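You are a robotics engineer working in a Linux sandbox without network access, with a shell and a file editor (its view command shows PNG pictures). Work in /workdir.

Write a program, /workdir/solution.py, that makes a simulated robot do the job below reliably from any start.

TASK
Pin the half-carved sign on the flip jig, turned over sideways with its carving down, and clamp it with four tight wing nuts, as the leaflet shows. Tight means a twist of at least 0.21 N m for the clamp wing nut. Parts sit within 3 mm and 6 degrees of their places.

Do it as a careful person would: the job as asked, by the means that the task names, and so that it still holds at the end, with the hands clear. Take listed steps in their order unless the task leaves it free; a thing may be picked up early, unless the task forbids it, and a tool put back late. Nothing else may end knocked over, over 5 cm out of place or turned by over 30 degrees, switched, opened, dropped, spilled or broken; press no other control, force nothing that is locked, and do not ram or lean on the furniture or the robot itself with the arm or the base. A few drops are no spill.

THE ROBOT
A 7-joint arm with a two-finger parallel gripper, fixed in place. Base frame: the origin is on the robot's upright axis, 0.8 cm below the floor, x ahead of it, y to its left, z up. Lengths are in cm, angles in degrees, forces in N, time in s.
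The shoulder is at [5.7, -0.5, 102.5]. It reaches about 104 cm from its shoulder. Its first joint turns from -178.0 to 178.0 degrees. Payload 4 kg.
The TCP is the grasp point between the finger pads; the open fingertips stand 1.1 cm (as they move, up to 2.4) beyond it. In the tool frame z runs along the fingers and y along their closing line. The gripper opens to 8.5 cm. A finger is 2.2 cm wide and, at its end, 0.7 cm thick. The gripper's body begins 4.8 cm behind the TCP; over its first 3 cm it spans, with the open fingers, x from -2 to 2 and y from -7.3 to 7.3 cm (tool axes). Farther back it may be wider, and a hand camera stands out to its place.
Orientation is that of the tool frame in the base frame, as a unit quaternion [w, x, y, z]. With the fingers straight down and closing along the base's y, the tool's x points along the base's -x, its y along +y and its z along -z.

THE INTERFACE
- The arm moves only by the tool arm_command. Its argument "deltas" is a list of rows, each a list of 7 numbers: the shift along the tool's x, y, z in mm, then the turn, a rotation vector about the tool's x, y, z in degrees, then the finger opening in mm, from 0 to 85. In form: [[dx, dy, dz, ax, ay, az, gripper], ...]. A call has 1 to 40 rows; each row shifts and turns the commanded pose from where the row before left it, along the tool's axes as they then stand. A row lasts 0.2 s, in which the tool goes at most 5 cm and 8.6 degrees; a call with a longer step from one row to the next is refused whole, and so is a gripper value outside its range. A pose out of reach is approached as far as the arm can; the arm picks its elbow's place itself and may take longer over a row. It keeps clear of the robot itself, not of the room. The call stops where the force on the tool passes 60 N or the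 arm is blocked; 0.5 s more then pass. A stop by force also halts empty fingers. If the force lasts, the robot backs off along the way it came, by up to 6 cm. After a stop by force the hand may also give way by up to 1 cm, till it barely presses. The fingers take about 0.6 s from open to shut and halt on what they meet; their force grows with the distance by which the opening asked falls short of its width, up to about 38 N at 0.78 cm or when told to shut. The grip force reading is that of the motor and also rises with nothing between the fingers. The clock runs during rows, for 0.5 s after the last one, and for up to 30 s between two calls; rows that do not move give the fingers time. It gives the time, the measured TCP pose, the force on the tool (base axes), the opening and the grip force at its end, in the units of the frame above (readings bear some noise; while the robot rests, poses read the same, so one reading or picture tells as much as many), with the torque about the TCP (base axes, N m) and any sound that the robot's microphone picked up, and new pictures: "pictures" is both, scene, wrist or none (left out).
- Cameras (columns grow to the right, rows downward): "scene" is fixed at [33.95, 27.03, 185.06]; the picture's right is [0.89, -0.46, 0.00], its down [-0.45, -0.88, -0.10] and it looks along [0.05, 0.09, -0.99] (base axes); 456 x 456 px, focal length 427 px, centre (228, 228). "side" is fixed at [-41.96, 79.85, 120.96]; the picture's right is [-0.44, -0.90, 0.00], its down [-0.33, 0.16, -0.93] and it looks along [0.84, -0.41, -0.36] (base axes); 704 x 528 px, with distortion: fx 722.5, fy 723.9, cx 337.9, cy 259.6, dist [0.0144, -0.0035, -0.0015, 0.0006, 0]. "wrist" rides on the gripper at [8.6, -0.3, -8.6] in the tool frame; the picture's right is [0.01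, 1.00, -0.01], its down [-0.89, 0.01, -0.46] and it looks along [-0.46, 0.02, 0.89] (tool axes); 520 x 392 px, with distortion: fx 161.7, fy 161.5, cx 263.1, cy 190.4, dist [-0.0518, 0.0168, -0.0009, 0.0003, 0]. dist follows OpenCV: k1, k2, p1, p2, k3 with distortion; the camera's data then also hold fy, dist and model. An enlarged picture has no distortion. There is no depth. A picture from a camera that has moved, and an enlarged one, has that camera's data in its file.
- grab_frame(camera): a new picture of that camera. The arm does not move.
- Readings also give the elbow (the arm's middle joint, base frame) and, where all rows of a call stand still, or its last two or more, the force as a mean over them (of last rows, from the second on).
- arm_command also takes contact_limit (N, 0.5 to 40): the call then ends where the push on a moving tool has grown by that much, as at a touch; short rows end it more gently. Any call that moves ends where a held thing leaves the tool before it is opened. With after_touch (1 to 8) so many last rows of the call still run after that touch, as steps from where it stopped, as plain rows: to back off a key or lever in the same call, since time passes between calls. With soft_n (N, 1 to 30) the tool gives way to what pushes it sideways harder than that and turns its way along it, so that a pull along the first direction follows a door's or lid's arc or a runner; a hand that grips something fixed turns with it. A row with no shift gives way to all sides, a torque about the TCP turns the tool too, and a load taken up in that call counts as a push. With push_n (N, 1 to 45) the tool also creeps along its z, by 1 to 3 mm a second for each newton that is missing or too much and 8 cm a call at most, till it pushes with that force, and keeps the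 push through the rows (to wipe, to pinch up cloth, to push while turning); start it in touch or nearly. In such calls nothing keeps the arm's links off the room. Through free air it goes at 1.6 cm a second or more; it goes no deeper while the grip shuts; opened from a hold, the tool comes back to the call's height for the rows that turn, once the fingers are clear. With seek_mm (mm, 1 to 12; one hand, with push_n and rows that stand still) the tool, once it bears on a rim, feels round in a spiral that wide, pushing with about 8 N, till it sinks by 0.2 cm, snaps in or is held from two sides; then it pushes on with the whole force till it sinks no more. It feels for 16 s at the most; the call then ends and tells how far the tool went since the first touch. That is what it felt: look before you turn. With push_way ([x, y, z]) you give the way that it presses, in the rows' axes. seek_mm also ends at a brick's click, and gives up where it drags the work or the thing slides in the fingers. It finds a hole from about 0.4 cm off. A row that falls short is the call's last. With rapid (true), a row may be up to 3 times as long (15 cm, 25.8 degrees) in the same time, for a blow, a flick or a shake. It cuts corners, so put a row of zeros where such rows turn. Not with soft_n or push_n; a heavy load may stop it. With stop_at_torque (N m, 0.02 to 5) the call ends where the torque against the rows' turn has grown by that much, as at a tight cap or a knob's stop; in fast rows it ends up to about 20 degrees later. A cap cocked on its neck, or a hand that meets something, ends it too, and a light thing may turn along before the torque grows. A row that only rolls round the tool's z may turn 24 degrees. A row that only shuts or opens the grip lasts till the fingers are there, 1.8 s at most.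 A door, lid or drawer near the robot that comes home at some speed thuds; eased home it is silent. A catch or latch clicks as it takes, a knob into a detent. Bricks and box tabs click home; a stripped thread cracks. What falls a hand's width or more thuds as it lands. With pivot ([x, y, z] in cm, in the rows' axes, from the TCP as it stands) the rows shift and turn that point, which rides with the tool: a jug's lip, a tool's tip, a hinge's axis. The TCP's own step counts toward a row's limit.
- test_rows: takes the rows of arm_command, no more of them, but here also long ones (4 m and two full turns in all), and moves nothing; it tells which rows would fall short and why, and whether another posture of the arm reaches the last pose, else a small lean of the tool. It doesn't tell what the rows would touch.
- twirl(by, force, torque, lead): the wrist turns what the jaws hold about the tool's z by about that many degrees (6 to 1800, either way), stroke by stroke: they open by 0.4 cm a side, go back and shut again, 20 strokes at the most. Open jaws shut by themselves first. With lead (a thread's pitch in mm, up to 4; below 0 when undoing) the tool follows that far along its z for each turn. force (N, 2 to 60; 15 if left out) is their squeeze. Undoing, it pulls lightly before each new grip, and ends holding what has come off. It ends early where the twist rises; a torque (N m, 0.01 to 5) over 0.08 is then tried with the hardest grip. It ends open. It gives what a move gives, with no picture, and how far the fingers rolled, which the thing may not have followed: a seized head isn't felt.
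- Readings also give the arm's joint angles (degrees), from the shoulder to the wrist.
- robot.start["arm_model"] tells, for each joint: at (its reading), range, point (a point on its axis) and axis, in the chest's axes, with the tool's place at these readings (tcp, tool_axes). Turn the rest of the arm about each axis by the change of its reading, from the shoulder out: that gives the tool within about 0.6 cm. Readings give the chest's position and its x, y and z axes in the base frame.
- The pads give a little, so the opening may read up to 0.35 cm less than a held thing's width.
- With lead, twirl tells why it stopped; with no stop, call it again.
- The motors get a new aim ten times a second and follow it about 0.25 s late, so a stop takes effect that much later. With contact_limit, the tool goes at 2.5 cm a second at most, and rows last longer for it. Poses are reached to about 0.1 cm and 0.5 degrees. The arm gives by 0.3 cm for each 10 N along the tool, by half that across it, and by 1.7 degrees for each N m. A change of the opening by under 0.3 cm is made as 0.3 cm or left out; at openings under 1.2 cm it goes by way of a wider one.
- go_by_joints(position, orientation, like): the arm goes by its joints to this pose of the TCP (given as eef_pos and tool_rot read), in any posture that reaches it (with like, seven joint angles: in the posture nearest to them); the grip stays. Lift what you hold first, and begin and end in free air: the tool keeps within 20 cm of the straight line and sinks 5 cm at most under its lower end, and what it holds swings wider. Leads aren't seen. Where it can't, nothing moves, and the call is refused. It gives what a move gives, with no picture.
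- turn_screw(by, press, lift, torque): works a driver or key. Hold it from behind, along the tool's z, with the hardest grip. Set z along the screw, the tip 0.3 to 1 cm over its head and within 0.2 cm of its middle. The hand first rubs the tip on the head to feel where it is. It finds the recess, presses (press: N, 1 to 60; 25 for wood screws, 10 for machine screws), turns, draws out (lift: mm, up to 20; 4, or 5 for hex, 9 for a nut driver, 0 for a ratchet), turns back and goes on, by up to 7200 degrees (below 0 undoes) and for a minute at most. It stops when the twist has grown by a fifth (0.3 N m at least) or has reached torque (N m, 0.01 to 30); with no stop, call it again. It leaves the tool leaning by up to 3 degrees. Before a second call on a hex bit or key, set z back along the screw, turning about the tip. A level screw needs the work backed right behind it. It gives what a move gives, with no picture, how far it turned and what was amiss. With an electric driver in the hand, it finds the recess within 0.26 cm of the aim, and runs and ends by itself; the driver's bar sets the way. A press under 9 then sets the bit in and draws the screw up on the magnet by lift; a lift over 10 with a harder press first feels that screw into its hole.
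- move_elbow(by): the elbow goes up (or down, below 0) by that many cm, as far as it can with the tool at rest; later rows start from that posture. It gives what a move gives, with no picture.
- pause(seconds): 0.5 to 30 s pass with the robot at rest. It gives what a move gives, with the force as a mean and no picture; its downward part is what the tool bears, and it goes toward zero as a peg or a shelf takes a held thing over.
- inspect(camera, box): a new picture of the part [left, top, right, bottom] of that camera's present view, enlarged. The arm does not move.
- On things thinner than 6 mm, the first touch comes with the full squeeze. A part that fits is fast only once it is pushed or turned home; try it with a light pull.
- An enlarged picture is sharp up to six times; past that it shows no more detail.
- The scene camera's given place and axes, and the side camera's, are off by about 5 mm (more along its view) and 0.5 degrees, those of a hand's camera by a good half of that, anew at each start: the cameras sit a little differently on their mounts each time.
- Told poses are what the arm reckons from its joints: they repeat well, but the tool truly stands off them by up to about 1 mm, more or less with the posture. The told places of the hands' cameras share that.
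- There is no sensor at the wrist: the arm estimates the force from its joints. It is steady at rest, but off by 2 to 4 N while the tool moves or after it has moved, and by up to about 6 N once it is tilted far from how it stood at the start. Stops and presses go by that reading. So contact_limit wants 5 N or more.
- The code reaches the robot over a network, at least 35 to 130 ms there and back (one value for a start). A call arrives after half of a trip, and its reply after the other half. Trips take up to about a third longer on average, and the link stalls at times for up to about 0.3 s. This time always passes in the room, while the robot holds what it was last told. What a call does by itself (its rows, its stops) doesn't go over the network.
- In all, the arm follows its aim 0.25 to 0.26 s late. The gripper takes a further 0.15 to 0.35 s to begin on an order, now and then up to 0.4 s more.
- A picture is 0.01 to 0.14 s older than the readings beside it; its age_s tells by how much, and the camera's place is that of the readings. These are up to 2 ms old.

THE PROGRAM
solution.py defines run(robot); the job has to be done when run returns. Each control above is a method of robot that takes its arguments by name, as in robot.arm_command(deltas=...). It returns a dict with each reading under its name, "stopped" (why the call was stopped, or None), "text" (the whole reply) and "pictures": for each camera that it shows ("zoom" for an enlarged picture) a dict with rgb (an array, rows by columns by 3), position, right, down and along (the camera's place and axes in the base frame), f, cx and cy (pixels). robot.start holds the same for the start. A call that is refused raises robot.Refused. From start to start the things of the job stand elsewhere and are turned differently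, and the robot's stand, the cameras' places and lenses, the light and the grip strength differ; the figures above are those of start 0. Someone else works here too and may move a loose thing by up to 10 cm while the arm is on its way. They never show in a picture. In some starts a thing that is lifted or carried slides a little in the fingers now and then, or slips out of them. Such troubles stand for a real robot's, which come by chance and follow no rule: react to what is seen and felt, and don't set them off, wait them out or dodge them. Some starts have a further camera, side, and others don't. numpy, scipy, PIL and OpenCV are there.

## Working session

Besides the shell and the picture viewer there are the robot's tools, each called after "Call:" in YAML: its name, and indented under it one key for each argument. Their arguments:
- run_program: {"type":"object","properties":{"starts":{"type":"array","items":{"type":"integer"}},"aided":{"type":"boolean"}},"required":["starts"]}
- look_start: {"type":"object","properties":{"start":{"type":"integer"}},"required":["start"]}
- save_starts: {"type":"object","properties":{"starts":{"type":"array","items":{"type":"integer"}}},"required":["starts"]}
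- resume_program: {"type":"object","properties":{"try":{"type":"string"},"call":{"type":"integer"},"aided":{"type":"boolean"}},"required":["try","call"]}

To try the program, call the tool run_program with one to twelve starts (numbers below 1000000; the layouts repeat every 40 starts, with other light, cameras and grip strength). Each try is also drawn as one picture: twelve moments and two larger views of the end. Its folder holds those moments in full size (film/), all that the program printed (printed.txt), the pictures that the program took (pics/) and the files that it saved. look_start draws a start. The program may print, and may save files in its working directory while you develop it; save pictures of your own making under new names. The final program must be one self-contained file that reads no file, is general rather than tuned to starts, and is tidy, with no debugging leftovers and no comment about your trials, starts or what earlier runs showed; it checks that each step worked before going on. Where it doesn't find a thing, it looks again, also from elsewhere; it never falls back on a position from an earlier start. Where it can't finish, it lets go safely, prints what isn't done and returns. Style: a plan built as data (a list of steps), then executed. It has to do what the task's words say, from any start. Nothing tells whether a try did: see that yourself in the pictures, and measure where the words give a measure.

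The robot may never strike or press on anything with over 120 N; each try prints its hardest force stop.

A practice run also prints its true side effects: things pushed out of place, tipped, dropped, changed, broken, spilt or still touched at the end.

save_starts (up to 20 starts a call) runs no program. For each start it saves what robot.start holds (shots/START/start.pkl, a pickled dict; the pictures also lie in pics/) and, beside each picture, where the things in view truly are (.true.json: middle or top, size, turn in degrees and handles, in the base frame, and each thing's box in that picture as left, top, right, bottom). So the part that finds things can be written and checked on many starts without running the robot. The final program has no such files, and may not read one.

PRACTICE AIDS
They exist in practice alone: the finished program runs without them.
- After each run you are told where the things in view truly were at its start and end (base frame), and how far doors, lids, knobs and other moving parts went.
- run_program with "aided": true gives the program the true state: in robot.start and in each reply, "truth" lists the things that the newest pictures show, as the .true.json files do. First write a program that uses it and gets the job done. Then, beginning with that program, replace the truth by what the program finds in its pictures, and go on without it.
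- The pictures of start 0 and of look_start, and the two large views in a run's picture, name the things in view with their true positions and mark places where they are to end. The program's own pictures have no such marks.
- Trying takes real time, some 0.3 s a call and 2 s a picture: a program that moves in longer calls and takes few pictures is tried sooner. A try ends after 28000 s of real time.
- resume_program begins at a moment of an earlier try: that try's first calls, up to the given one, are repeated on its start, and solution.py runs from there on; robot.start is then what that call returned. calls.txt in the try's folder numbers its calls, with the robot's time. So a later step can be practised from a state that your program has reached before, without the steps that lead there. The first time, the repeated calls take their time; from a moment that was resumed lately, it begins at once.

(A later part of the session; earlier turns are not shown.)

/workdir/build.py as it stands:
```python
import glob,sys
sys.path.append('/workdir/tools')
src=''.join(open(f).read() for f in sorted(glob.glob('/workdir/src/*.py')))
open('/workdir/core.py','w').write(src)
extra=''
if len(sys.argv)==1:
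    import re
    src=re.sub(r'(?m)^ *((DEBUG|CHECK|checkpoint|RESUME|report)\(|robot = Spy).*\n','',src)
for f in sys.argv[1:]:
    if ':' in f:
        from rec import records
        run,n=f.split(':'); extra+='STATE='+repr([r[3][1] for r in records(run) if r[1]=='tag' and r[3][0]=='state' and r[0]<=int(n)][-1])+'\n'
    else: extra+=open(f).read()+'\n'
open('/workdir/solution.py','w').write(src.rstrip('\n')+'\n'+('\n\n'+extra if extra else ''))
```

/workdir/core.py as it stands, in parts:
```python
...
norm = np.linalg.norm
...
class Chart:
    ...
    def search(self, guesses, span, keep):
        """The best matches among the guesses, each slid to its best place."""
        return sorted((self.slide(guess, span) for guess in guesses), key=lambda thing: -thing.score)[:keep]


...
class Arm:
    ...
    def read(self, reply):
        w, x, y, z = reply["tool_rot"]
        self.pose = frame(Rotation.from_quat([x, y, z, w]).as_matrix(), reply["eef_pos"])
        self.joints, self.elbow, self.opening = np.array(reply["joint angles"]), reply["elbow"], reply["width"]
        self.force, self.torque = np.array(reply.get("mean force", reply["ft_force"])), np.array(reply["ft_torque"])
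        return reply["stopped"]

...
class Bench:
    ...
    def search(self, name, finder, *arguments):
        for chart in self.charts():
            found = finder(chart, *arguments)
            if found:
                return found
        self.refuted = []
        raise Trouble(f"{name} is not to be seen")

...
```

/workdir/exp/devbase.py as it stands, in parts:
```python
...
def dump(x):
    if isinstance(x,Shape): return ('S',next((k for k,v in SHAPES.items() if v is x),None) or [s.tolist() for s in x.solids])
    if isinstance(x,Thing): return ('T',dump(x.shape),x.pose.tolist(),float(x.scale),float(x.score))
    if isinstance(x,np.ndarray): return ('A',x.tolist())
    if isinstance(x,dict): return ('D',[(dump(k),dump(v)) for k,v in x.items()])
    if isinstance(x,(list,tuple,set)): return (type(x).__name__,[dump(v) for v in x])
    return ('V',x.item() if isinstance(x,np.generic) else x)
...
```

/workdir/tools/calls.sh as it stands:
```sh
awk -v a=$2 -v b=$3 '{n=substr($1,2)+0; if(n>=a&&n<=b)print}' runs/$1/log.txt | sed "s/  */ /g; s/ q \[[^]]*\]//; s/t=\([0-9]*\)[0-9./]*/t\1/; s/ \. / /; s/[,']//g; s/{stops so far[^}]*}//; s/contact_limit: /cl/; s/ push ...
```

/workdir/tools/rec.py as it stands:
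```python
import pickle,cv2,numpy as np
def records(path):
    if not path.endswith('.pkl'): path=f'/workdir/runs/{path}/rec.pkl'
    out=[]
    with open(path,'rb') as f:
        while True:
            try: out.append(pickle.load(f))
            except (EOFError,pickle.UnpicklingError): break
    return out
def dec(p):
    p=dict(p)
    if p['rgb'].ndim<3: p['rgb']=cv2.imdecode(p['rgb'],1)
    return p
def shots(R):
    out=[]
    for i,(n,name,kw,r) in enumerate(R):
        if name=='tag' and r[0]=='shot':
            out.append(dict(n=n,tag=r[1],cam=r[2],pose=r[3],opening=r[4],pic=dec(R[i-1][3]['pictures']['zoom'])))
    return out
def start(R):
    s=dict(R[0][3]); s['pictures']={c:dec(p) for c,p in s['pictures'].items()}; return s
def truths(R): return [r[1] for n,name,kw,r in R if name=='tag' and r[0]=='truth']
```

```bash
cd /workdir && bash tools/calls.sh 038_start101 834 872 150; bash tools/calls.sh 038_start101 912 926 150
```

```text
[834] arm 1 t1594 [48.36 27.62 84.45] F [0.9 1.5 0.7] M [-0.32 0.04 0.2] w 4.22 
[835] arm 16 {stop_at_torque: 0.3} t1599 [48.36 27.53 84.5] F [-2.4 -0.5 0.9] M [-0.07 -0.36 0.25] w 1.48 
[836] arm 15 t1603 [48.37 27.56 84.45] F [0.3 0.5 0.2] M [0.02 0.02 0.4] w 4.22 
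[837] arm 1 t1603 [48.34 27.55 84.45] F [1.2 1.7 -1.7] M [-0.17 0.15 0.46] w 4.22 
[838] arm 16 {stop_at_torque: 0.3} t1608 [48.35 27.55 84.42] F [-0.5 2.3 -1.0] M [-0.44 -0.07 0.22] w 1.48 
[839] arm 15 t1612 [48.44 27.51 84.45] F [-0.1 -0.1 -1.8] M [0.03 0.13 0.15] w 4.22 
[840] arm 1 t1612 [48.38 27.56 84.44] F [0.1 0.7 -2.2] M [-0.15 0.23 0.08] w 4.22 
[841] arm 16 {stop_at_torque: 0.3} t1618 [48.37 27.55 84.45] F [-0.4 -0.1 -0.3] M [0.02 -0.18 0.13] w 1.52 
[842] arm 15 t1622 [48.39 27.59 84.45] F [-1.8 0.2 1.0] M [0.0 -0.13 0.24] w 4.22 
[843] arm 1 t1623 [48.38 27.59 84.45] F [-1.9 0.3 1.1] M [-0.01 -0.15 0.24] w 4.22 
[844] arm 16 {stop_at_torque: 0.3} t1626 [48.38 27.54 84.45] F [1.0 3.8 0.7] M [-0.56 -0.15 0.15] w 1.41 ! 12: the torque grew by the amount asked; th
[845] arm 3 t1627 [48.33 27.5 84.37] F [-0.7 1.7 -3.6] M [-0.34 -0.25 0.19] w 1.33 ! 3: the held thing left the tool; the commanded pose is 
[846] arm 1 t1628 [48.34 27.5 84.37] F [-1.2 2.3 -3.3] M [-0.32 -0.26 0.2] w 1.29 
[847] arm 1 t1629 [48.43 27.58 84.3] F [-1.4 1.3 -0.7] M [-0.13 -0.3 0.22] w 1.6 
[848] arm 1 t1630 [48.43 27.58 84.3] F [-1.4 1.3 -0.7] M [-0.12 -0.29 0.23] w 1.6 
[849] arm 1 t1631 [48.39 27.49 84.31] F [-1.3 1.9 -1.4] M [-0.27 -0.3 0.19] w 1.6 
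[850] arm 2 t1632 [48.39 27.49 84.32] F [-1.2 1.8 -1.3] M [-0.23 -0.31 0.24] w 1.22 
[851] arm 5 {push_n: 10} t1634 [48.37 27.52 84.31] F [-0.5 -1.6 9.7] M [-0.08 -0.28 0.35] w 1.25 
[852] arm 5 {push_n: 14} t1635 [48.36 27.52 84.28] F [-0.1 0.9 13.8] M [-0.46 -0.17 0.19] w 1.25 
[853] arm 5 {push_n: 14} t1637 [48.35 27.53 84.26] F [0.4 0.1 13.2] M [-0.22 -0.13 0.21] w 1.29 
[854] arm 5 {push_n: 14} t1638 [48.34 27.54 84.24] F [-0.1 -0.1 15.2] M [-0.28 0.03 0.45] w 1.29 
[855] arm 5 {push_n: 18} t1640 [48.34 27.53 84.21] F [-1.7 1.9 18.5] M [-0.51 -0.12 0.49] w 1.37 
[856] arm 5 {push_n: 22} t1641 [48.32 27.53 84.15] F [-1.2 0.7 22.0] M [-0.33 -0.11 0.46] w 1.41 
[857] arm 5 {push_n: 26} t1643 [48.32 27.53 84.04] F [-2.6 0.9 25.4] M [-0.27 -0.31 0.42] w 1.44 
[858] arm 5 {push_n: 26} t1645 [48.29 27.5 84.02] F [-0.2 -0.2 25.5] M [-0.09 0.02 0.61] w 1.52 
[858] # twists [0. 0.21 0.05 0.07 0.31 0.35 0.32 0.28 0.47] 26 1.52 [-0.08 -0.04 -0.33]
[859] arm 4 {push_n: 10} t1646 [48.31 27.51 84.02] F [-0.2 0.5 9.3] M [-0.06 -0.13 0.51] w 1.52 
[860] arm 3 {push_n: 2} t1647 [48.34 27.56 84.03] F [1.2 1.3 2.6] M [-0.07 0.0 0.45] w 1.37 
[860] # tight 12 0.0
[861] arm 2 t1648 [48.4 27.46 83.98] F [0.4 0.2 1.8] M [-0.24 -0.05 0.1] w 2.55 
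[862] arm 4 t1650 [48.3 27.39 87.36] F [0.5 3.2 -0.3] M [-0.59 0.0 0.26] w 2.55 
[863] arm 1 t1651 [48.35 27.52 87.82] F [-0.2 1.9 -2.1] M [-0.38 -0.14 0.17] w 2.55 
[865] # whole 0.78 0.52 [-0.01 0.01 -0.05]
[865] # clamp 0.8 [ 0.06 -0.26 0.02] [-0.01 0.03 3.16]
[866] arm 2 t1654 [48.32 27.54 87.81] F [-1.1 1.3 -1.9] M [-0.29 -0.23 0.16] w 4.26 
[867] arm 2 t1655 [48.62 27.85 84.27] F [-0.8 1.1 -0.4] M [-0.14 -0.02 0.07] w 4.26 
[868] arm 2 t1656 [48.61 27.89 84.24] F [-1.0 2.3 -1.0] M [-0.42 0.02 0.63] w 2.01 
[869] arm 18 {push_n: 8} t1661 [48.41 27.93 84.09] F [-4.2 2.0 10.7] M [-0.18 -0.1 0.19] w 1.29 
[870] arm 6 {push_n: 2} t1663 [48.42 27.93 84.09] F [-3.3 3.5 1.0] M [-0.05 -0.12 0.2] w 1.29 
[871] arm 2 t1664 [48.61 27.82 84.08] F [0.3 2.6 -0.5] M [-0.28 -0.08 0.28] w 2.43 
[872] arm 4 t1665 [48.66 27.77 87.61] F [0.1 3.5 -2.3] M [-0.56 0.07 0.25] w 2.43 
[912] arm 10 t1716 [48.54 27.83 90.38] F [1.2 2.4 0.3] M [-0.45 0.11 0.21] w 4.22 
[913] arm 3 t1717 [48.45 27.93 84.29] F [-2.9 2.7 -1.6] M [-0.35 -0.32 0.32] w 4.22 
[914] arm 2 t1718 [48.47 27.94 84.34] F [-2.9 2.5 -1.7] M [-0.33 -0.32 0.31] w 4.22 
[915] arm 1 t1718 [48.6 27.88 84.39] F [-2.1 1.8 0.3] M [-0.21 -0.27 0.28] w 4.22 
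[916] arm 16 {stop_at_torque: 0.3} t1721 [48.47 28.02 84.3] F [-3.7 2.8 -2.0] M [-0.15 -0.04 0.17] w 1.56 ! 9: the torque grew by the amount asked; th
[917] arm 3 t1722 [48.62 27.88 84.34] F [-0.5 4.3 0.3] M [-0.38 0.2 0.01] w 1.52 ! 3: the held thing left the tool; the commanded pose is 
[918] arm 1 t1723 [48.46 27.85 84.31] F [-0.9 0.9 -0.8] M [-0.15 -0.04 -0.03] w 1.52 
[919] arm 1 t1724 [48.5 27.85 84.33] F [-0.8 0.7 -0.6] M [-0.15 -0.03 0.0] w 1.52 
[920] arm 2 t1725 [48.45 27.91 84.34] F [-4.2 2.7 0.7] M [-0.23 -0.1 0.08] w 1.25 
[921] arm 5 {push_n: 10} t1727 [48.45 27.9 84.33] F [-4.7 2.6 9.8] M [-0.12 0.01 0.36] w 1.29 
[922] arm 5 {push_n: 14} t1728 [48.45 27.9 84.3] F [-6.4 3.8 12.9] M [-0.42 -0.16 0.5] w 1.33 
[923] arm 5 {push_n: 18} t1730 [48.44 27.92 84.27] F [-5.4 0.8 18.0] M [-0.13 -0.06 0.46] w 1.37 
[924] arm 5 {push_n: 22} t1731 [48.45 27.9 84.22] F [-5.4 3.3 21.3] M [-0.1 0.17 0.51] w 1.44 
[925] arm 5 {push_n: 26} t1733 [48.45 27.91 84.07] F [-2.9 5.0 25.5] M [-0.33 0.12 0.63] w 1.48 
[925] # twists [0. 0.26 0.4 0.36 0.41 0.53] 26 1.48 [-0.07 0.03 -0.28]
[926] arm 4 {push_n: 10} t1734 [48.48 27.92 84.06] F [-2.9 6.0 9.6] M [-0.33 0.22 0.57] w 1.44 
```

```bash
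cd /workdir && cat > /tmp/r9.py <<'EOF'
import sys,glob,re,pickle; sys.path.append('/workdir/tools')
from rec import records
import numpy as np
D=[]
for d in sorted(glob.glob('/workdir/runs/03[5-8]*')):
    name=d.split('/')[-1]
    R={r[0]:r for r in records(name) if isinstance(r[3],dict) and r[1]=='arm_command'}
    L=open(d+'/log.txt').read().split('\n'); k=0
    for i,l in enumerate(L):
        if '# twists' in l:
            n=int(l[1:l.index(']')]); tw=np.array(re.search(r'twists \[(.*?)\]',l)[1].split(),float)[1:]
            ys=[]
            for m in range(n-len(tw)+1,n+4):
                T=R[m][3].get('truth') if m in R else None
                if not T: ys.append(np.nan); continue
                p=np.array(R[m][3]['eef_pos']); c=[t for t in T if t['name']=='clamp wing nut' and np.linalg.norm(np.array(t['centre'][:2])-p[:2])<2]; j=[t for t in T if t['name']=='flip jig']
                ys.append(c[0]['yaw']-j[0]['yaw'] if c and j else np.nan)
            tight=any('# tight' in x for x in L[i:i+4])
            D.append((name,k,tight,tw,np.array(ys)))
            k+=tight
pickle.dump(D,open('/tmp/tw.pkl','wb'))
for x in D:
    if x[0] in('038_start101','038_start132','035_start21','037_start123'): print(x[0],x[1],x[2],x[3],x[4]%180)
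EOF
python3 /tmp/r9.py
```

```text
035_start21 0 False [0.11 0.19 0.22 0.11 0.04] [20. 17. 14. 11.  8. 13. 13. 13.]
035_start21 0 False [-0.06 -0.07 -0.14 -0.09  0.  ] [ 11.   8.   5.   2. 179.   5.   5.   5.]
035_start21 0 False [ 0.06  0.03  0.05 -0.02 -0.01] [82. 79. 76. 73. 70. 76. 76. 76.]
035_start21 0 True [0.3  0.46 0.58] [142. 139. 138. 138. 138. 138.]
035_start21 1 True [0.32 0.5  0.42] [139. 137. 137. 136. 136. 136.]
035_start21 2 False [0.18 0.06 0.08 0.1  0.07] [176. 172. 168. 165. 162. 168. 168. 168.]
035_start21 2 False [-0.01  0.01  0.19  0.05 -0.05] [140. 137. 134. 131. 128. 134. 134. 134.]
035_start21 2 True [0.65 0.49] [107. 107. 107. 107. 107.]
035_start21 3 False [-0.13 -0.02 -0.04 -0.1   0.08] [54. 50. 46. 43. 40. 46. 46. 46.]
035_start21 3 False [ 0.07 -0.08  0.12  0.1   0.03] [  8.   1. 177. 173. 170. 175. 175. 175.]
035_start21 3 True [0.36 0.38 0.33 0.41 0.62] [139. 138. 137. 137. 137. 136. 136. 136.]
037_start123 0 True [0.39 0.41 0.32 0.39 0.76] [60. 60. 59. 59. 56. 56. 56. 56.]
037_start123 1 True [0.35 0.19 0.14 0.41 0.78] [179. 178. 178. 178. 176. 176. 175.  nan]
037_start123 2 False [-0.03  0.04 -0.   -0.02 -0.  ] [165. 162. 158. 155. 152. 158. 158. 158.]
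037_start123 2 True [0.48 0.29 0.3  0.29 0.26 0.31 0.46] [163. 163. 162. 162. 162. 161. 159. 159. 159. 159.]
037_start123 3 False [ 0.03  0.04  0.13  0.1  -0.06] [19. 15. 12.  9.  6. 11. 11. 11.]
037_start123 3 True [0.34 0.19 0.36 0.22 0.47 0.43] [  3.   2.   2.   2.   1. 179. 178. 178.  nan]
038_start101 0 False [0.02 0.06 0.16 0.13 0.06] [38. 35. 31. 28. 25. 31. 31. 31.]
038_start101 0 False [-0.01 -0.03  0.02  0.05 -0.04] [111. 108. 105. 102.  98. 104. 104. 104.]
038_start101 0 True [0.16 0.19 0.05 0.23 0.36 0.35 0.43 0.51] [120. 120. 120. 119. 118. 115. 113. 111. 111. 111. 111.]
038_start101 1 False [-0.13 -0.05 -0.08 -0.04 -0.05] [51. 48. 45. 42. 39. 45. 45. 45.]
038_start101 1 False [0.13 0.07 0.13 0.18 0.1 ] [11.  8.  6.  2.  0.  6.  5.  5.]
038_start101 1 False [-0.09  0.05  0.04  0.1   0.23] [96. 93. 90. 87. 84. 90. 90. 90.]
038_start101 1 True [0.22 0.26 0.15 0.29 0.4  0.44 0.46] [147. 147. 147. 146. 146. 144. 141. 141. 141. 141.]
038_start101 2 False [0.18 0.17 0.18 0.11 0.12] [170. 166. 163. 160. 157. 163. 163. 163.]
038_start101 2 True [0.35 0.34 0.3  0.32 0.42 0.4  0.39] [144. 144. 143. 143. 141. 139. 136. 136. 135. 135.]
038_start101 3 True [0.21 0.05 0.07 0.31 0.35 0.32 0.28 0.47] [139. 138. 138. 138. 137. 137. 136. 136. 136. 135. 135.]
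038_start101 4 True [0.26 0.4  0.36 0.41 0.53] [139. 138. 138. 137. 136. 136. 136. 136.]
038_start132 0 False [-0.19 -0.13 -0.14 -0.01 -0.05] [83. 80. 77. 74. 70. 76. 76. 76.]
038_start132 0 True [0.64 0.56] [61. 60. 60. 60. 60.]
038_start132 1 False [-0.12 -0.16 -0.12 -0.2  -0.18] [178. 175. 172. 169. 166. 171.  nan  nan]
038_start132 1 False [ 0.04  0.01  0.06 -0.17  0.2 ] [94. 91. 88. 85. 82. 82. 82. 82.]
038_start132 1 True [0.56 0.56] [75. 74. 74. 74. 74.]
038_start132 2 False [ 0.    0.02  0.02 -0.03 -0.17] [57. 54. 50. 47. 44. 49. 49. 49.]
038_start132 2 True [0.4  0.45] [88. 85. 85. 85. 85.]
038_start132 3 False [-0.17 -0.18 -0.2  -0.13 -0.14] [141. 138. 134. 131. 128. 133. 133. 133.]
038_start132 3 False [-0.11 -0.21 -0.23 -0.24 -0.2 ] [67. 63. 61. 57. 54. 60. 60. 60.]
038_start132 3 False [-0.1  -0.08 -0.06 -0.02 -0.1 ] [47. 44. 40. 37. 34. 40. 40. 40.]
038_start132 3 False [ 0.07  0.07 -0.02  0.05 -0.08] [118. 115. 111. 108. 105. 110. 110. 110.]
038_start132 3 False [ 0.03 -0.02  0.07  0.07 -0.04] [157. 153. 151. 147. 144. 150. 150. 150.]
038_start132 3 True [0.19 0.32 0.52 0.55] [60. 58. 56. 54. 53. 53. 53.]
```

```bash
cd /workdir && ls && wc solution.py && grep -n "trial" solution.py src/*; awk 'length>120' solution.py | head -20
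```

```text
build.py
core.py
exp
pics
runs
shots
solution.py
src
src_027
start0
tools
view
  2263  13638 108678 solution.py
solution.py:1587:        trial, over_stud = copy(bench), hand_down(far + way + 3 * Z, 0)
solution.py:1588:        trial.jig = jig.at(shift(way) @ jig.pose)
solution.py:1591:        cramped = all(stance_at_jig(trial, sign_seat(trial.jig) @ grasp)[1] is None for _, grasp in sign_grasps(bench.scale))
src/65_pins.py:10:        trial, over_stud = copy(bench), hand_down(far + way + 3 * Z, 0)
src/65_pins.py:11:        trial.jig = jig.at(shift(way) @ jig.pose)
src/65_pins.py:14:        cramped = all(stance_at_jig(trial, sign_seat(trial.jig) @ grasp)[1] is None for _, grasp in sign_grasps(bench.scale))
LEAFLET = Shape([[(x, y + back, z) for x in both(21) for y, z in ((0, 0.2), (15.4, 26.5)) for back in (0, 0.1)]], step=1.0)
    solids = [box(both(6.5), both(8.5), (0, 0.31))] + [box(both(4.5), (3.1 * end, 4.9 * end), (0.31, 1)) for end in (1, -1)]
    return Shape(hand_shape(opening).solids + [np.vstack([joint + a, joint + b]) for a, b in zip(joints, joints[1:])], step=20)
        return Thing(fingers_shape(opening) if fingers_only else arm_shape(opening, *joints, (0, 0, -self.hand)), self.pose)
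                halfway = turn(Z, sweep / 2, self.shoulder) @ between(self.pose, turn(Z, -sweep, self.shoulder) @ goal, 0.5)
        offsets = sorted(product(np.linspace(-1, 1, 11), np.linspace(-1, 1, 21), np.linspace(-2.25, 2.25, 19)), key=glance)
        seen = best_of(fit_around(self.jig.at(pose), [from_above], slack(2, 2, 0.3, 2), 3) for pose in (jig.pose, rough))
        return (np.abs(norm(way[..., :2], axis=2) - 64) < 34) & (way[..., 1] > -0.45 * way[..., 0]) & chart.clear_of(known)
            change = chart.tone - Chart(self.first_view, chart.middle, (chart.count + 0.5) * chart.cell, chart.cell).tone
            certain = [part.shape for part in known] + [part.shape for part in parts if plain(part) or part.shape is PIN]
        is_hole = all(np.median(view.colours(arc(1, top))) - np.median(view.colours(arc(0.1, top))) > 0.8 for view in views)
        found.score = 0.0 if is_hole else (found.score + 2 * rate(found, views, PIN.points[:, 2] > PIN_LENGTH - 0.01)) / 3
    """Whether what was taken for a pin or nut on its side ends where it should, unlike the long edge of something else."""
                free = all(bench.clearance(hand_at(lifted @ shift(-back * Z), opening), part) > 0.1 for back in (0.7, 1.5, 3))
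    attitudes = [hand_down(np.zeros(3), side) @ turn(Y, lean) for side, lean in product(range(0, 360, 20), range(-65, 66, 5))]
    near, *_, far = sorted(jig.to_base([(*stud, STUD_HEIGHT) for stud in STUDS]), key=lambda top: norm(top - arm.shoulder))
        cramped = all(stance_at_jig(trial, sign_seat(trial.jig) @ grasp)[1] is None for _, grasp in sign_grasps(bench.scale))
    top = frame((swing(pose[:3, 2], -Z) @ pose)[:3, :3], arm.shoulder + 54 * toward(heading(pose[:3, 3] - arm.shoulder)))
        if all(bench.clearance(hand_at(shift(lift * Z) @ way, 2.2), bench.sign, 0.3) > 0.17 for way in (pose, backed(pose))):
        arm.command(arm.steering(pose, 5) + roll(240, 20), push_n=5, pivot=bench.held.origin.tolist(), stop_at_torque=0.5)
```

```bash
cd /workdir && sed -i 's/\btrial\b/imagined/g' src/65_pins.py && python3 build.py && sed -n 1,560p solution.py
```

```text
"""Pin a half-carved sign on its flip jig, carving down, and clamp it with four wing nuts.

Every thing of the job has a small solid model. Things are found, and each step is checked, by
fitting the edges of these models to the pictures; the same models keep the hand clear of the
things. Lengths are in cm, angles in degrees, and a pose is a 4 x 4 matrix in the base frame.
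"""
from collections import namedtuple
from copy import copy
from functools import lru_cache
from itertools import islice, product

import cv2
import numpy as np
from scipy.linalg import block_diag
from scipy.spatial import ConvexHull
from scipy.spatial.transform import Rotation


class Trouble(Exception):
    """A step did not come out as it should."""


# ---------------------------------------------------------------- geometry

X, Y, Z = np.eye(3)
norm = np.linalg.norm
inv = np.linalg.inv


def unit(v):
    return v / (norm(v, axis=-1, keepdims=True) + 1e-12)


def wrap(angle, period=360):
    return (angle + period / 2) % period - period / 2


def heading(v):
    return np.degrees(np.arctan2(v[1], v[0]))


def toward(angle):
    return np.array([np.cos(np.radians(angle)), np.sin(np.radians(angle)), 0.0])


def angle_between(a, b):
    return np.degrees(np.arctan2(norm(np.cross(a, b)), a @ b))


def frame(rotation, origin):
    pose = np.eye(4)
    pose[:3, :3], pose[:3, 3] = rotation, origin
    return pose


def shift(v):
    return frame(np.eye(3), v)


def turn(axis, angle, about=(0, 0, 0)):
    rotation = cv2.Rodrigues(unit(np.asarray(axis, float)) * np.radians(angle))[0]
    return frame(rotation, about - rotation @ about)


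def swing(a, b, about=(0, 0, 0)):
    """The shortest turn that takes direction a to direction b."""
    return turn(np.cross(a, b), angle_between(a, b), about)


def turn_vector(a, b):
    """The turn from pose a to pose b in the axes of a, in degrees."""
    return Rotation.from_matrix(a[:3, :3].T @ b[:3, :3]).as_rotvec(degrees=True)


def between(a, b, share):
    """The pose that lies this share of the way from pose a to pose b."""
    spin = turn_vector(a, b)
    return shift(share * (b[:3, 3] - a[:3, 3])) @ a @ turn(spin, share * norm(spin))


def apply(pose, points):
    return np.asarray(points) @ pose[:3, :3].T + pose[:3, 3]


def standing(origin, yaw):
    return shift(origin) @ turn(Z, yaw)


def box(xs, ys, zs):
    return np.array(list(product(xs, ys, zs)), float)


def both(half):
    return -half, half


def arc(radius, centre, start=0, stop=360, steps=24):
    return np.array([centre + radius * toward(a) for a in np.linspace(start, stop, steps + 1)])


def lathe(profile, x=0.0, y=0.0, steps=24):
    """The corners of a round solid with this profile of (radius, height) pairs."""
    return np.vstack([arc(r, (x, y, z), steps=steps)[:-1] for r, z in profile])


def closed(points):
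    return np.vstack([points, points[:1]])


def spaced(a, b, step):
    """Evenly spaced points on the line from a to b."""
    count = max(1, round(norm(b - a) / step))
    return a + np.outer((np.arange(count) + 0.5) / count, b - a)


class Shape:
    """Convex solids, and lines drawn on their faces as (points, face normal)."""

    def __init__(self, solids, lines=(), step=0.3):
        hulls = [ConvexHull(solid) for solid in solids]
        self.solids = [hull.points[hull.vertices] for hull in hulls]
        self.planes = [np.unique(hull.equations.round(6), axis=0) for hull in hulls]
        self.corners = np.vstack(self.solids)
        self.middle = (self.corners.min(0) + self.corners.max(0)) / 2
        self.radius = norm(self.corners - self.middle, axis=1).max()
        rows = []
        for k, hull in enumerate(hulls):
            normals = hull.equations[:, :3]
            own = np.vstack([
                self.edge(*hull.points[np.intersect1d(hull.simplices[i], hull.simplices[j])],
                          normals[i], normals[j], step)
                for i, near in enumerate(hull.neighbors) for j in near
                if i < j and normals[i] @ normals[j] < 0.9999])
            rows.append(own[self.distance(own[:, :3], skip=k) > 0.005])
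        for points, normal in lines:
            rows += [self.edge(a, b, normal, normal, step) for a, b in zip(points, points[1:])]
        self.points, self.tangents, self.left, self.right, share = np.split(np.vstack(rows), [3, 6, 9, 12], 1)
        self.share = share[:, 0]
        flatness = np.sum(self.left * self.right, axis=1)
        self.drawn = flatness > 0.9999
        self.sharp = self.drawn | (flatness < 0.7)

    @staticmethod
    def edge(a, b, left, right, step):
        """Samples of an edge: point, tangent, the normals on its two sides, share of the length."""
        points = spaced(a, b, step)
        rest = np.r_[unit(b - a), left, right, np.sqrt(norm(b - a) / len(points) / step)]
        return np.hstack([points, np.tile(rest, (len(points), 1))])

    def distance(self, points, skip=None):
        nearest = np.full(len(points), np.inf)
        for k, planes in enumerate(self.planes):
            if k != skip:
                nearest = np.minimum(nearest, (points @ planes[:, :3].T + planes[:, 3]).max(axis=1))
        return nearest

    def hides(self, points, eye):
        """Which of the points lie behind a solid, as seen from the eye."""
        hidden = np.zeros(len(points), bool)
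        for planes in self.planes:
            outside = points @ planes[:, :3].T + planes[:, 3] + 0.01
            rate = planes[:, :3] @ eye + planes[:, 3] + 0.01 - outside + 1e-12
            crossing = -outside / rate
            enter = np.where(rate < 0, crossing, 0).max(axis=1, initial=0)
            hidden |= enter < np.where(rate > 0, crossing, 1).min(axis=1, initial=1)
        return hidden

    def seen_from(self, eye):
        """The numbers of the edge samples that show from the eye."""
        sight = eye - self.points
        left, right = np.sum(sight * self.left, axis=1) > 0, np.sum(sight * self.right, axis=1) > 0
        facing = np.flatnonzero((left ^ right) | (left & self.sharp))
        return facing[~self.hides(self.points[facing], eye)]


class Thing:
    """A shape at a pose and a scale, with a score of how well the pictures bear that out."""

    def __init__(self, shape, pose, scale=1.0):
        self.shape, self.pose, self.scale, self.score = shape, pose, scale, 0.0

    def at(self, pose):
        return Thing(self.shape, pose, self.scale)

    @property
    def origin(self):
        return self.pose[:3, 3]

    @property
    def middle(self):
        return self.to_base(self.shape.middle)

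    @property
    def corners(self):
        return self.to_base(self.shape.corners)

    @property
    def radius(self):
        return self.shape.radius * self.scale

    @property
    def tilt(self):
        return angle_between(self.pose[:3, 2], Z)

    def to_base(self, points):
        return apply(self.pose, np.asarray(points) * self.scale)

    def to_own(self, points):
        return (points - self.origin) @ self.pose[:3, :3] / self.scale

    def place(self, point):
        """The pose with this thing's axes at one of its points."""
        return frame(self.pose[:3, :3], self.to_base(point))

    def distance(self, points):
        return self.shape.distance(self.to_own(points)) * self.scale

    def hides(self, points, eye):
        hidden = np.zeros(len(points), bool)
        near = norm(np.cross(unit(points - eye), self.middle - eye), axis=1) < self.radius
        if near.any():
            hidden[near] = self.shape.hides(self.to_own(points[near]), self.to_own(eye))
        return hidden

    def seen_from(self, eye, screens=()):
        chosen = self.shape.seen_from(self.to_own(eye))
        for screen in screens:
            chosen = chosen[~screen.hides(self.to_base(self.shape.points[chosen]), eye)]
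        return chosen

    def edges(self, chosen):
        return self.to_base(self.shape.points[chosen]), self.shape.tangents[chosen] @ self.pose[:3, :3].T


# ---------------------------------------------------------------- models, at scale 1

JIG_HEIGHT, RISER_HEIGHT, RISER_HALF_WIDTH = 5.66, 3.66, 5.6
STUD_HEIGHT = 2.73
STUDS = [(3.8, 10.0), (-3.8, -10.0), (-3.8, 10.0), (3.8, -10.0)]
HOLES = [(0.0, 6.6), (0.0, -6.6)]
ARROWS = np.array([(x, -10.2, -RISER_HEIGHT) for x in (-8.2, -7.75, 7.75, 8.2)])
SIGN_HALF = np.array([8.0, 7.5, 0.6])
PIN_LENGTH, PIN_DEPTH = 4.0, 1.4
CLAMP_HALF_WIDTH, CLAMP_HALF_LENGTH, CLAMP_STEP, CLAMP_HEIGHT = 1.475, 3.29, 1.24, 1.95
NUT_WING, NUT_HEIGHT = 1.44, 1.28
PITCH = 0.125
BOARD_HEIGHT = 1.7
BOARD_HOLES, BOARD_HOLE_DEPTH = [(4.5, -10.5), (-4.5, -10.5)], 1.2
STAND_HEIGHT = 5.7
PAD_HALF_WIDTH = 1.1

JIG = Shape(
    [box(both(10), both(14), (-JIG_HEIGHT, -RISER_HEIGHT)), box(both(RISER_HALF_WIDTH), both(13.6), (-RISER_HEIGHT, 0))]
    + [lathe([(0.385, 0), (0.385, STUD_HEIGHT - 0.08), (0.315, STUD_HEIGHT)], x, y, 12) for x, y in STUDS],
    [(arc(0.3, (x, y, 0)), Z) for x, y in HOLES], step=0.5)

SIGN = Shape(
    [box(*map(both, SIGN_HALF))],
    [(arc(0.3, (x, y, side * 0.6), steps=16), side * Z) for x, y in HOLES for side in (1, -1)]
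    + [(closed(np.vstack([arc(5.62, (0, -0.1, 0.6), 45, 135, 12), box([-6.8], (3.87, -5.45), [0.6]),
                          box([6.8], (-5.45, 3.87), [0.6])])), Z)]
    + [(np.array([(side * x, y, -0.6) for x, y in ((0, 3), (1.5, 0.35), (0.48, 0.35), (0.48, -3), (0, -3))]), -Z)
       for side in (1, -1)], step=0.3)

PIN = Shape([lathe([(0.225, 0), (0.295, 0.2), (0.295, PIN_LENGTH - 0.2), (0.225, PIN_LENGTH)], steps=16)], step=0.1)

CLAMP = Shape(
    [box(both(CLAMP_HALF_WIDTH), both(CLAMP_HALF_LENGTH), (CLAMP_STEP, CLAMP_HEIGHT)),
     box(both(CLAMP_HALF_WIDTH), (-2.79, 2.46), (0, CLAMP_STEP))],
    [(closed(np.vstack([arc(0.44, (0, 1.69, z), 0, 180, 8), arc(0.44, (0, -1.69, z), 180, 360, 8)])), normal)
     for z, normal in ((CLAMP_HEIGHT, Z), (0, -Z))], step=0.17)

NUT = Shape(
    [lathe([(1.395, 0), (1.395, 0.16), (0.74, 0.4)]), lathe([(0.72, 0.35), (0.57, 1.15)], steps=20)]
    + [[(side * x, y, z) for y in both(0.19) for x, z in
        ((0.5, 0.3), (1.3, 0.15), (NUT_WING, 0.85), (NUT_WING, 1.1), (1.21, 1.25), (0.88, NUT_HEIGHT), (0.5, 1.0))]
       for side in (1, -1)],
    [(arc(0.39, (0, 0, 1.15), steps=16), Z), (arc(0.39, (0, 0, 0), steps=16), -Z)], step=0.14)

BOARD = Shape([box(both(10), both(13.5), (-BOARD_HEIGHT, 0))], step=0.6)

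LEAFLET = Shape([[(x, y + back, z) for x in both(21) for y, z in ((0, 0.2), (15.4, 26.5)) for back in (0, 0.1)]], step=1.0)


def stand_shape(height, width=1.0, length=1.0):
    """The board with the two battens on which the sign lies."""
    solids = [box(both(6.5), both(8.5), (0, 0.31))] + [box(both(4.5), (3.1 * end, 4.9 * end), (0.31, 1)) for end in (1, -1)]
    return Shape([solid * (width, length, height) for solid in solids], step=0.5)


def fingertip(opening):
    """How far the fingertips stand beyond the TCP."""
    return np.sqrt(5.75 ** 2 - (opening / 2 - 0.55) ** 2) - 3.3


def finger_solids(opening):
    """The pad, its backing and the links of each finger, in the tool frame."""
    inner, tip = opening / 2, fingertip(opening)
    knuckle, back = 6.1 + 0.135 * opening, -6.3 - 0.27 * opening
    outline = [(inner, tip - 3.8), (inner + 2.1, tip - 4.3), (inner + 2.5 + 0.06 * opening, tip - 4.8),
               (knuckle, back + 0.3), (knuckle, back - 0.4), (4.2, -9), (0, -9), (0, -4.8)]
    finger = [box(both(PAD_HALF_WIDTH), (inner, inner + 0.7), (tip - 3.75, tip)),
              box(both(0.75), (inner + 0.7, inner + 1.3), (tip - 4.2, tip - 0.55)),
              np.array([(x, y, z) for y, z in outline for x in both(1.45 if y > inner + 2 else 1.95)])]
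    return [solid * (1, side, 1) for solid in finger for side in (1, -1)]


@lru_cache(maxsize=None)
def hand_shape(opening):
    """The gripper with its cameras and the wrist."""
    body = [lathe([(4.0, -9.3), (4.0, -25)], steps=10), lathe([(4.0, -25), (5.6, -29), (5.6, -35)], steps=8),
            box((-4.8, 11.8), both(2.2), (-12.8, -7.8)), box((3, 8.4), both(4.7), (-18, -14))]
    return Shape(finger_solids(opening) + body, step=1.5)


@lru_cache(maxsize=1)
def arm_shape(opening, *joints):
    """The hand and the links between these joints, which are points in the tool frame."""
    joint = box(*[both(5.5)] * 3)
    return Shape(hand_shape(opening).solids + [np.vstack([joint + a, joint + b]) for a, b in zip(joints, joints[1:])], step=20)


@lru_cache(maxsize=None)
def fingers_shape(opening):
    return Shape(finger_solids(opening), step=1.5)


def pads_shape(opening):
    """The two finger pads in detail, as a mark for the hand camera."""
    tip, inner = fingertip(opening), opening / 2
    corner = arc(0.55, (PAD_HALF_WIDTH - 0.55, tip - 0.55, 0), 0, 90, 5)[:, :2]
    outline = [(side * x, z) for x, z in (*corner, (PAD_HALF_WIDTH, tip - 3.75)) for side in (1, -1)]
    return Shape([[(x, side * y, z) for x, z in outline for y in (inner, inner + 0.65)] for side in (1, -1)],
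                 [(box([PAD_HALF_WIDTH], [side * (inner + 0.15)], (tip - 3.75, tip - 0.55)), X) for side in (1, -1)],
                 step=0.15)


# ---------------------------------------------------------------- pictures and model fitting

class Camera:
    """A camera, with the correction of its told pose and the doubt about that pose."""

    def __init__(self, name, picture, doubt):
        self.name, self.lens, self.doubt, self.fix = name, picture, doubt, np.eye(4)

    def window(self, pose, points):
        """The box round these points in the camera's whole picture, shaped like that picture."""
        lens = self.lens
        size = np.array(lens["rgb"].shape[1::-1], float)
        seen = apply(inv(pose @ self.fix), points)
        flat = np.clip(seen[:, :2] / np.maximum(seen[:, 2:], 1), -2, 2)
        square = np.sum(flat ** 2, axis=1, keepdims=True)
        k1, k2 = lens.get("dist", (0, 0))[:2]
        pixels = np.clip(lens["f"] * flat * (1 + k1 * square + k2 * square ** 2) + (lens["cx"], lens["cy"]), 0, size)
        half = size * np.clip((np.ptp(pixels, axis=0) / size).max(), 1 / 6, 0.98) / 2
        middle = np.clip((pixels.min(0) + pixels.max(0)) / 2, half, size - half)
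        return [round(float(v)) for v in (*(middle - half), *(middle + half))]


def told_pose(picture):
    axes = np.column_stack([picture["right"], picture["down"], picture["along"]])
    return frame(Rotation.from_matrix(axes).as_matrix(), picture["position"])


def sample(image, pixels):
    pixels = pixels.astype(np.float32)
    return cv2.remap(image, pixels[..., 0], pixels[..., 1], cv2.INTER_LINEAR, borderMode=cv2.BORDER_REPLICATE)


def edge_strength(slope):
    """How surely a slope of log colour per pixel is an edge, from 0 to 1."""
    return np.clip((slope - 0.008) / 0.03, 0, 1) * (0.7 + 0.3 * np.minimum(slope / 0.2, 1))


class View:
    """A picture without distortion; screens are things that may hide others in it."""

    def __init__(self, camera, picture, screens=()):
        self.camera, self.told, self.screens = camera, told_pose(picture), list(screens)
        self.focal, self.centre = picture["f"], np.array([picture["cx"], picture["cy"]]) - 0.5
        self.tone = cv2.GaussianBlur(np.log(picture["rgb"].astype(np.float32) + 25), (0, 0), 0.8)
        self.size = np.array(self.tone.shape[1::-1])
        light = np.exp(self.tone[::3])
        self.grain = np.median(norm(light[:, 2:] - light[:, :-2], axis=2)) / 2

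    @property
    def pose(self):
        return self.told @ self.camera.fix

    @property
    def eye(self):
        return self.pose[:3, 3]

    def project(self, points):
        seen = apply(inv(self.pose), points)
        return self.focal * seen[..., :2] / np.maximum(seen[..., 2:], 0.5) + self.centre

    def shows(self, points):
        pixels = self.project(points)
        return np.all((pixels > 3) & (pixels < self.size - 4), axis=-1)

    def without_shadows(self):
        """A copy in which changes of hue count for much more than changes of brightness."""
        view = copy(self)
        view.tone = 3 * self.tone - 2.75 * self.tone.mean(axis=2, keepdims=True)
        return view

    def colours(self, points):
        return sample(self.tone, self.project(points)[None])[0]

    def at_height(self, points, height):
        """Where the lines of sight through these points pass that height."""
        return self.eye + (points - self.eye) * (height - self.eye[2]) / (points[..., 2:] - self.eye[2])

    def visible(self, thing, screened=True):
        chosen = thing.seen_from(self.eye, self.screens if screened else ())
        return chosen[self.shows(thing.edges(chosen)[0])]

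    def find_edges(self, points, tangents, reach):
        """For each model edge point: its normal in the picture, and the offset along that normal
        and the strength of the likeliest picture edge within about reach cm of it."""
        pixels = self.project(points)
        along = unit(self.project(points + 0.01 * tangents) - pixels)
        normals = along[:, ::-1] * (1, -1)
        spread = max(1.2, reach * self.focal / np.median(norm(points - self.eye, axis=1)))
        steps = np.arange(-int(2 * spread) - 3, int(2 * spread) + 4)
        line = pixels[:, None] + steps[:, None] * normals[:, None]
        strips = [sample(self.tone, line + aside * along[:, None]) for aside in (-1.5, 0, 1.5)]
        light = np.exp(sum(strips) / 3)
        rise = norm(light[:, 2:] - light[:, :-2], axis=2) / 2
        slope = (rise - self.grain) / light[:, 1:-1].mean(axis=2) - norm(strips[2] - strips[0], axis=2)[:, 1:-1] / 3
        before, here, after = rise[:, :-2], rise[:, 1:-1], rise[:, 2:]
        strength = edge_strength(slope[:, 1:-1]) * ((here >= before) & (here > after))
        offset = steps[2:-2] + np.clip((after - before) / (2 * (2 * here - before - after) + 1e-6), -0.5, 0.5)
        best = np.arange(len(points)), np.argmax(strength * np.exp(-0.5 * (offset / spread) ** 2), axis=1)
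        return normals, offset[best], strength[best], spread

    def support(self, thing, reach=0.04, only=None, least=0.5):
        """The length of the thing's edges that the picture confirms, and the length that should show.
        However much is screened, the latter is at least this share of what would show otherwise."""
        share = thing.shape.share * (1 if only is None else only)
        chosen, least = self.visible(thing), least * share[self.visible(thing, screened=False)].sum()
        if len(chosen) == 0:
            return 0.0, least
        _, offset, strength, spread = self.find_edges(*thing.edges(chosen), reach)
        return share[chosen] @ (strength * np.exp(-0.5 * (offset / spread) ** 2)), max(share[chosen].sum(), least)


def slack(across=0.0, up=0.0, tilt=0.0, yaw=0.0, size=0.0, axes=np.eye(4)):
    """How far a fit may take a pose: shifts along and turns about these axes, and a change of scale."""
    room = np.diag([*np.broadcast_to(across, 2), up, *np.radians([*np.broadcast_to(tilt, 2), yaw]), size])
    return block_diag(axes[:3, :3], axes[:3, :3], 1) @ room


def nudge(step):
    return frame(cv2.Rodrigues(step[3:6])[0], step[:3])


def adjust(sightings, loose, reach):
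    """Fit model edges to pictures. Sightings are (thing, view) pairs; loose gives the slack of
    each thing or camera that may change; reach is how far off the edges may be at first."""
    column = {item: 7 * k for k, item in enumerate(loose)}
    room = block_diag(*loose.values())
    total = np.zeros(len(room))
    for count, width in enumerate([*np.geomspace(reach, 0.03, 7), 0.02, 0.02]):
        if count % 3 == 0:
            visible = [view.visible(thing) for thing, view in sightings]
        matrix, vector = np.eye(len(room)), -total
        for (thing, view), chosen in zip(sightings, visible):
            if len(chosen) < 4:
                continue
            points, tangents = thing.edges(chosen)
            normals, offset, strength, spread = view.find_edges(points, tangents, width)
            seen = apply(inv(view.pose), points)
            pull = np.column_stack([normals, -np.sum(normals * seen[:, :2], axis=1) / seen[:, 2]])
            pull *= view.focal / seen[:, 2:]
            rows = np.zeros((len(points), len(room)))
            if thing in column:
                push, lever = pull @ view.pose[:3, :3].T, points - thing.origin
                rows[:, column[thing]:][:, :7] = np.column_stack([push, np.cross(lever, push), np.sum(lever * push, 1)])
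            if view.camera in column:
                rows[:, column[view.camera]:][:, :6] = -np.column_stack([pull, np.cross(seen, pull)])
            rows = rows @ room
            weight = strength / (1 + (1.5 * offset / spread) ** 2) ** 2 * min(1.0, 150 / len(points))
            matrix = matrix + rows.T @ (rows * weight[:, None])
            vector = vector + rows.T @ (weight * offset)
        change = np.linalg.solve(matrix, vector)
        total = total + change
        for item, k in column.items():
            step = (room @ change)[k:k + 7]
            if isinstance(item, Camera):
                item.fix = item.fix @ nudge(step)
            else:
                item.pose = shift(item.origin) @ nudge(step) @ shift(-item.origin) @ item.pose
                item.scale *= 1 + step[6]


def rate(thing, views, only=None):
    """The share of the thing's visible edges, or of only some of them, that the views confirm."""
    found, expected = np.sum([view.support(thing, only=only) for view in views], axis=0)
    return found / (expected + 3)


def is_missing(thing, views, share, only=None):
    """Whether the thing should show in some of the views, and none confirms this share of its edges."""
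    supports = [view.support(thing, only=only, least=0) for view in views]
    return max((found / expected for found, expected in supports if expected > 25), default=1) < share


def fit(thing, views, room, reach):
    """A copy of the thing, fitted to the views and rated."""
    fitted = thing.at(thing.pose)
    adjust([(fitted, view) for view in views], {fitted: room}, reach)
    fitted.score = rate(fitted, views)
    return fitted


def best_of(things):
    return max(things, key=lambda thing: thing.score)


def fit_around(thing, views, room, span):
    """Like fit, for a thing that may be up to span from its place."""
    offsets = [0 * Z] + [0.65 * span * toward(angle) for angle in range(0, 360, 60)]
    best = best_of(fit(thing.at(shift(offset) @ thing.pose), views, room, 0.45 * span) for offset in offsets)
    return best_of([best, fit_around(best, views, room, span / 2)]) if span > 0.7 else best


class Chart:
    """A view redrawn on a level plane, for searching it for a thing's outline."""

    DIRECTIONS = 12

    def __init__(self, view, middle, half, cell, smear=0.7):
        self.view, self.middle, self.cell, self.count = view, middle, cell, int(half / cell)
        steps = np.arange(-self.count, self.count + 1) * cell
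        self.points = middle + steps[None, :, None] * X + steps[:, None, None] * Y
        blur = 0.35 * cell * view.focal / norm(middle - view.eye)
        self.tone = sample(cv2.GaussianBlur(view.tone, (0, 0), blur), view.project(self.points))
        self.shown = view.shows(self.points)
        gx, gy = (cv2.Sobel(self.tone, -1, *order, scale=1 / 8) for order in ((1, 0), (0, 1)))
        across = [norm(gx * way[1] - gy * way[0], axis=2).astype(np.float32)
                  for way in map(toward, np.arange(self.DIRECTIONS) * 180 / self.DIRECTIONS)]
        clean = [edge_strength((slope - 2.5 * across[k - self.DIRECTIONS // 2]) / 2) for k, slope in enumerate(across)]
        self.layers = np.array([cv2.GaussianBlur(layer * self.shown, (0, 0), smear) for layer in clean])

    def flatten(self, points):
        """Chart cells (column, row) at which these points show."""
        return (self.view.at_height(points, self.middle[2]) - self.middle)[:, :2] / self.cell + self.count

    def layers_of(self, points, tangents):
        """The numbers of the layers in which edges through these points with these tangents show."""
        ways = self.flatten(points + 0.01 * tangents) - self.flatten(points)
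        return np.round(heading(ways.T) * self.DIRECTIONS / 180).astype(int) % self.DIRECTIONS

    def clear_of(self, things):
        """The cells that show something other than these things."""
        clear = self.shown.astype(np.uint8)
        for thing in things:
            outline = cv2.convexHull(self.flatten(thing.corners).round().astype(np.int32))
```

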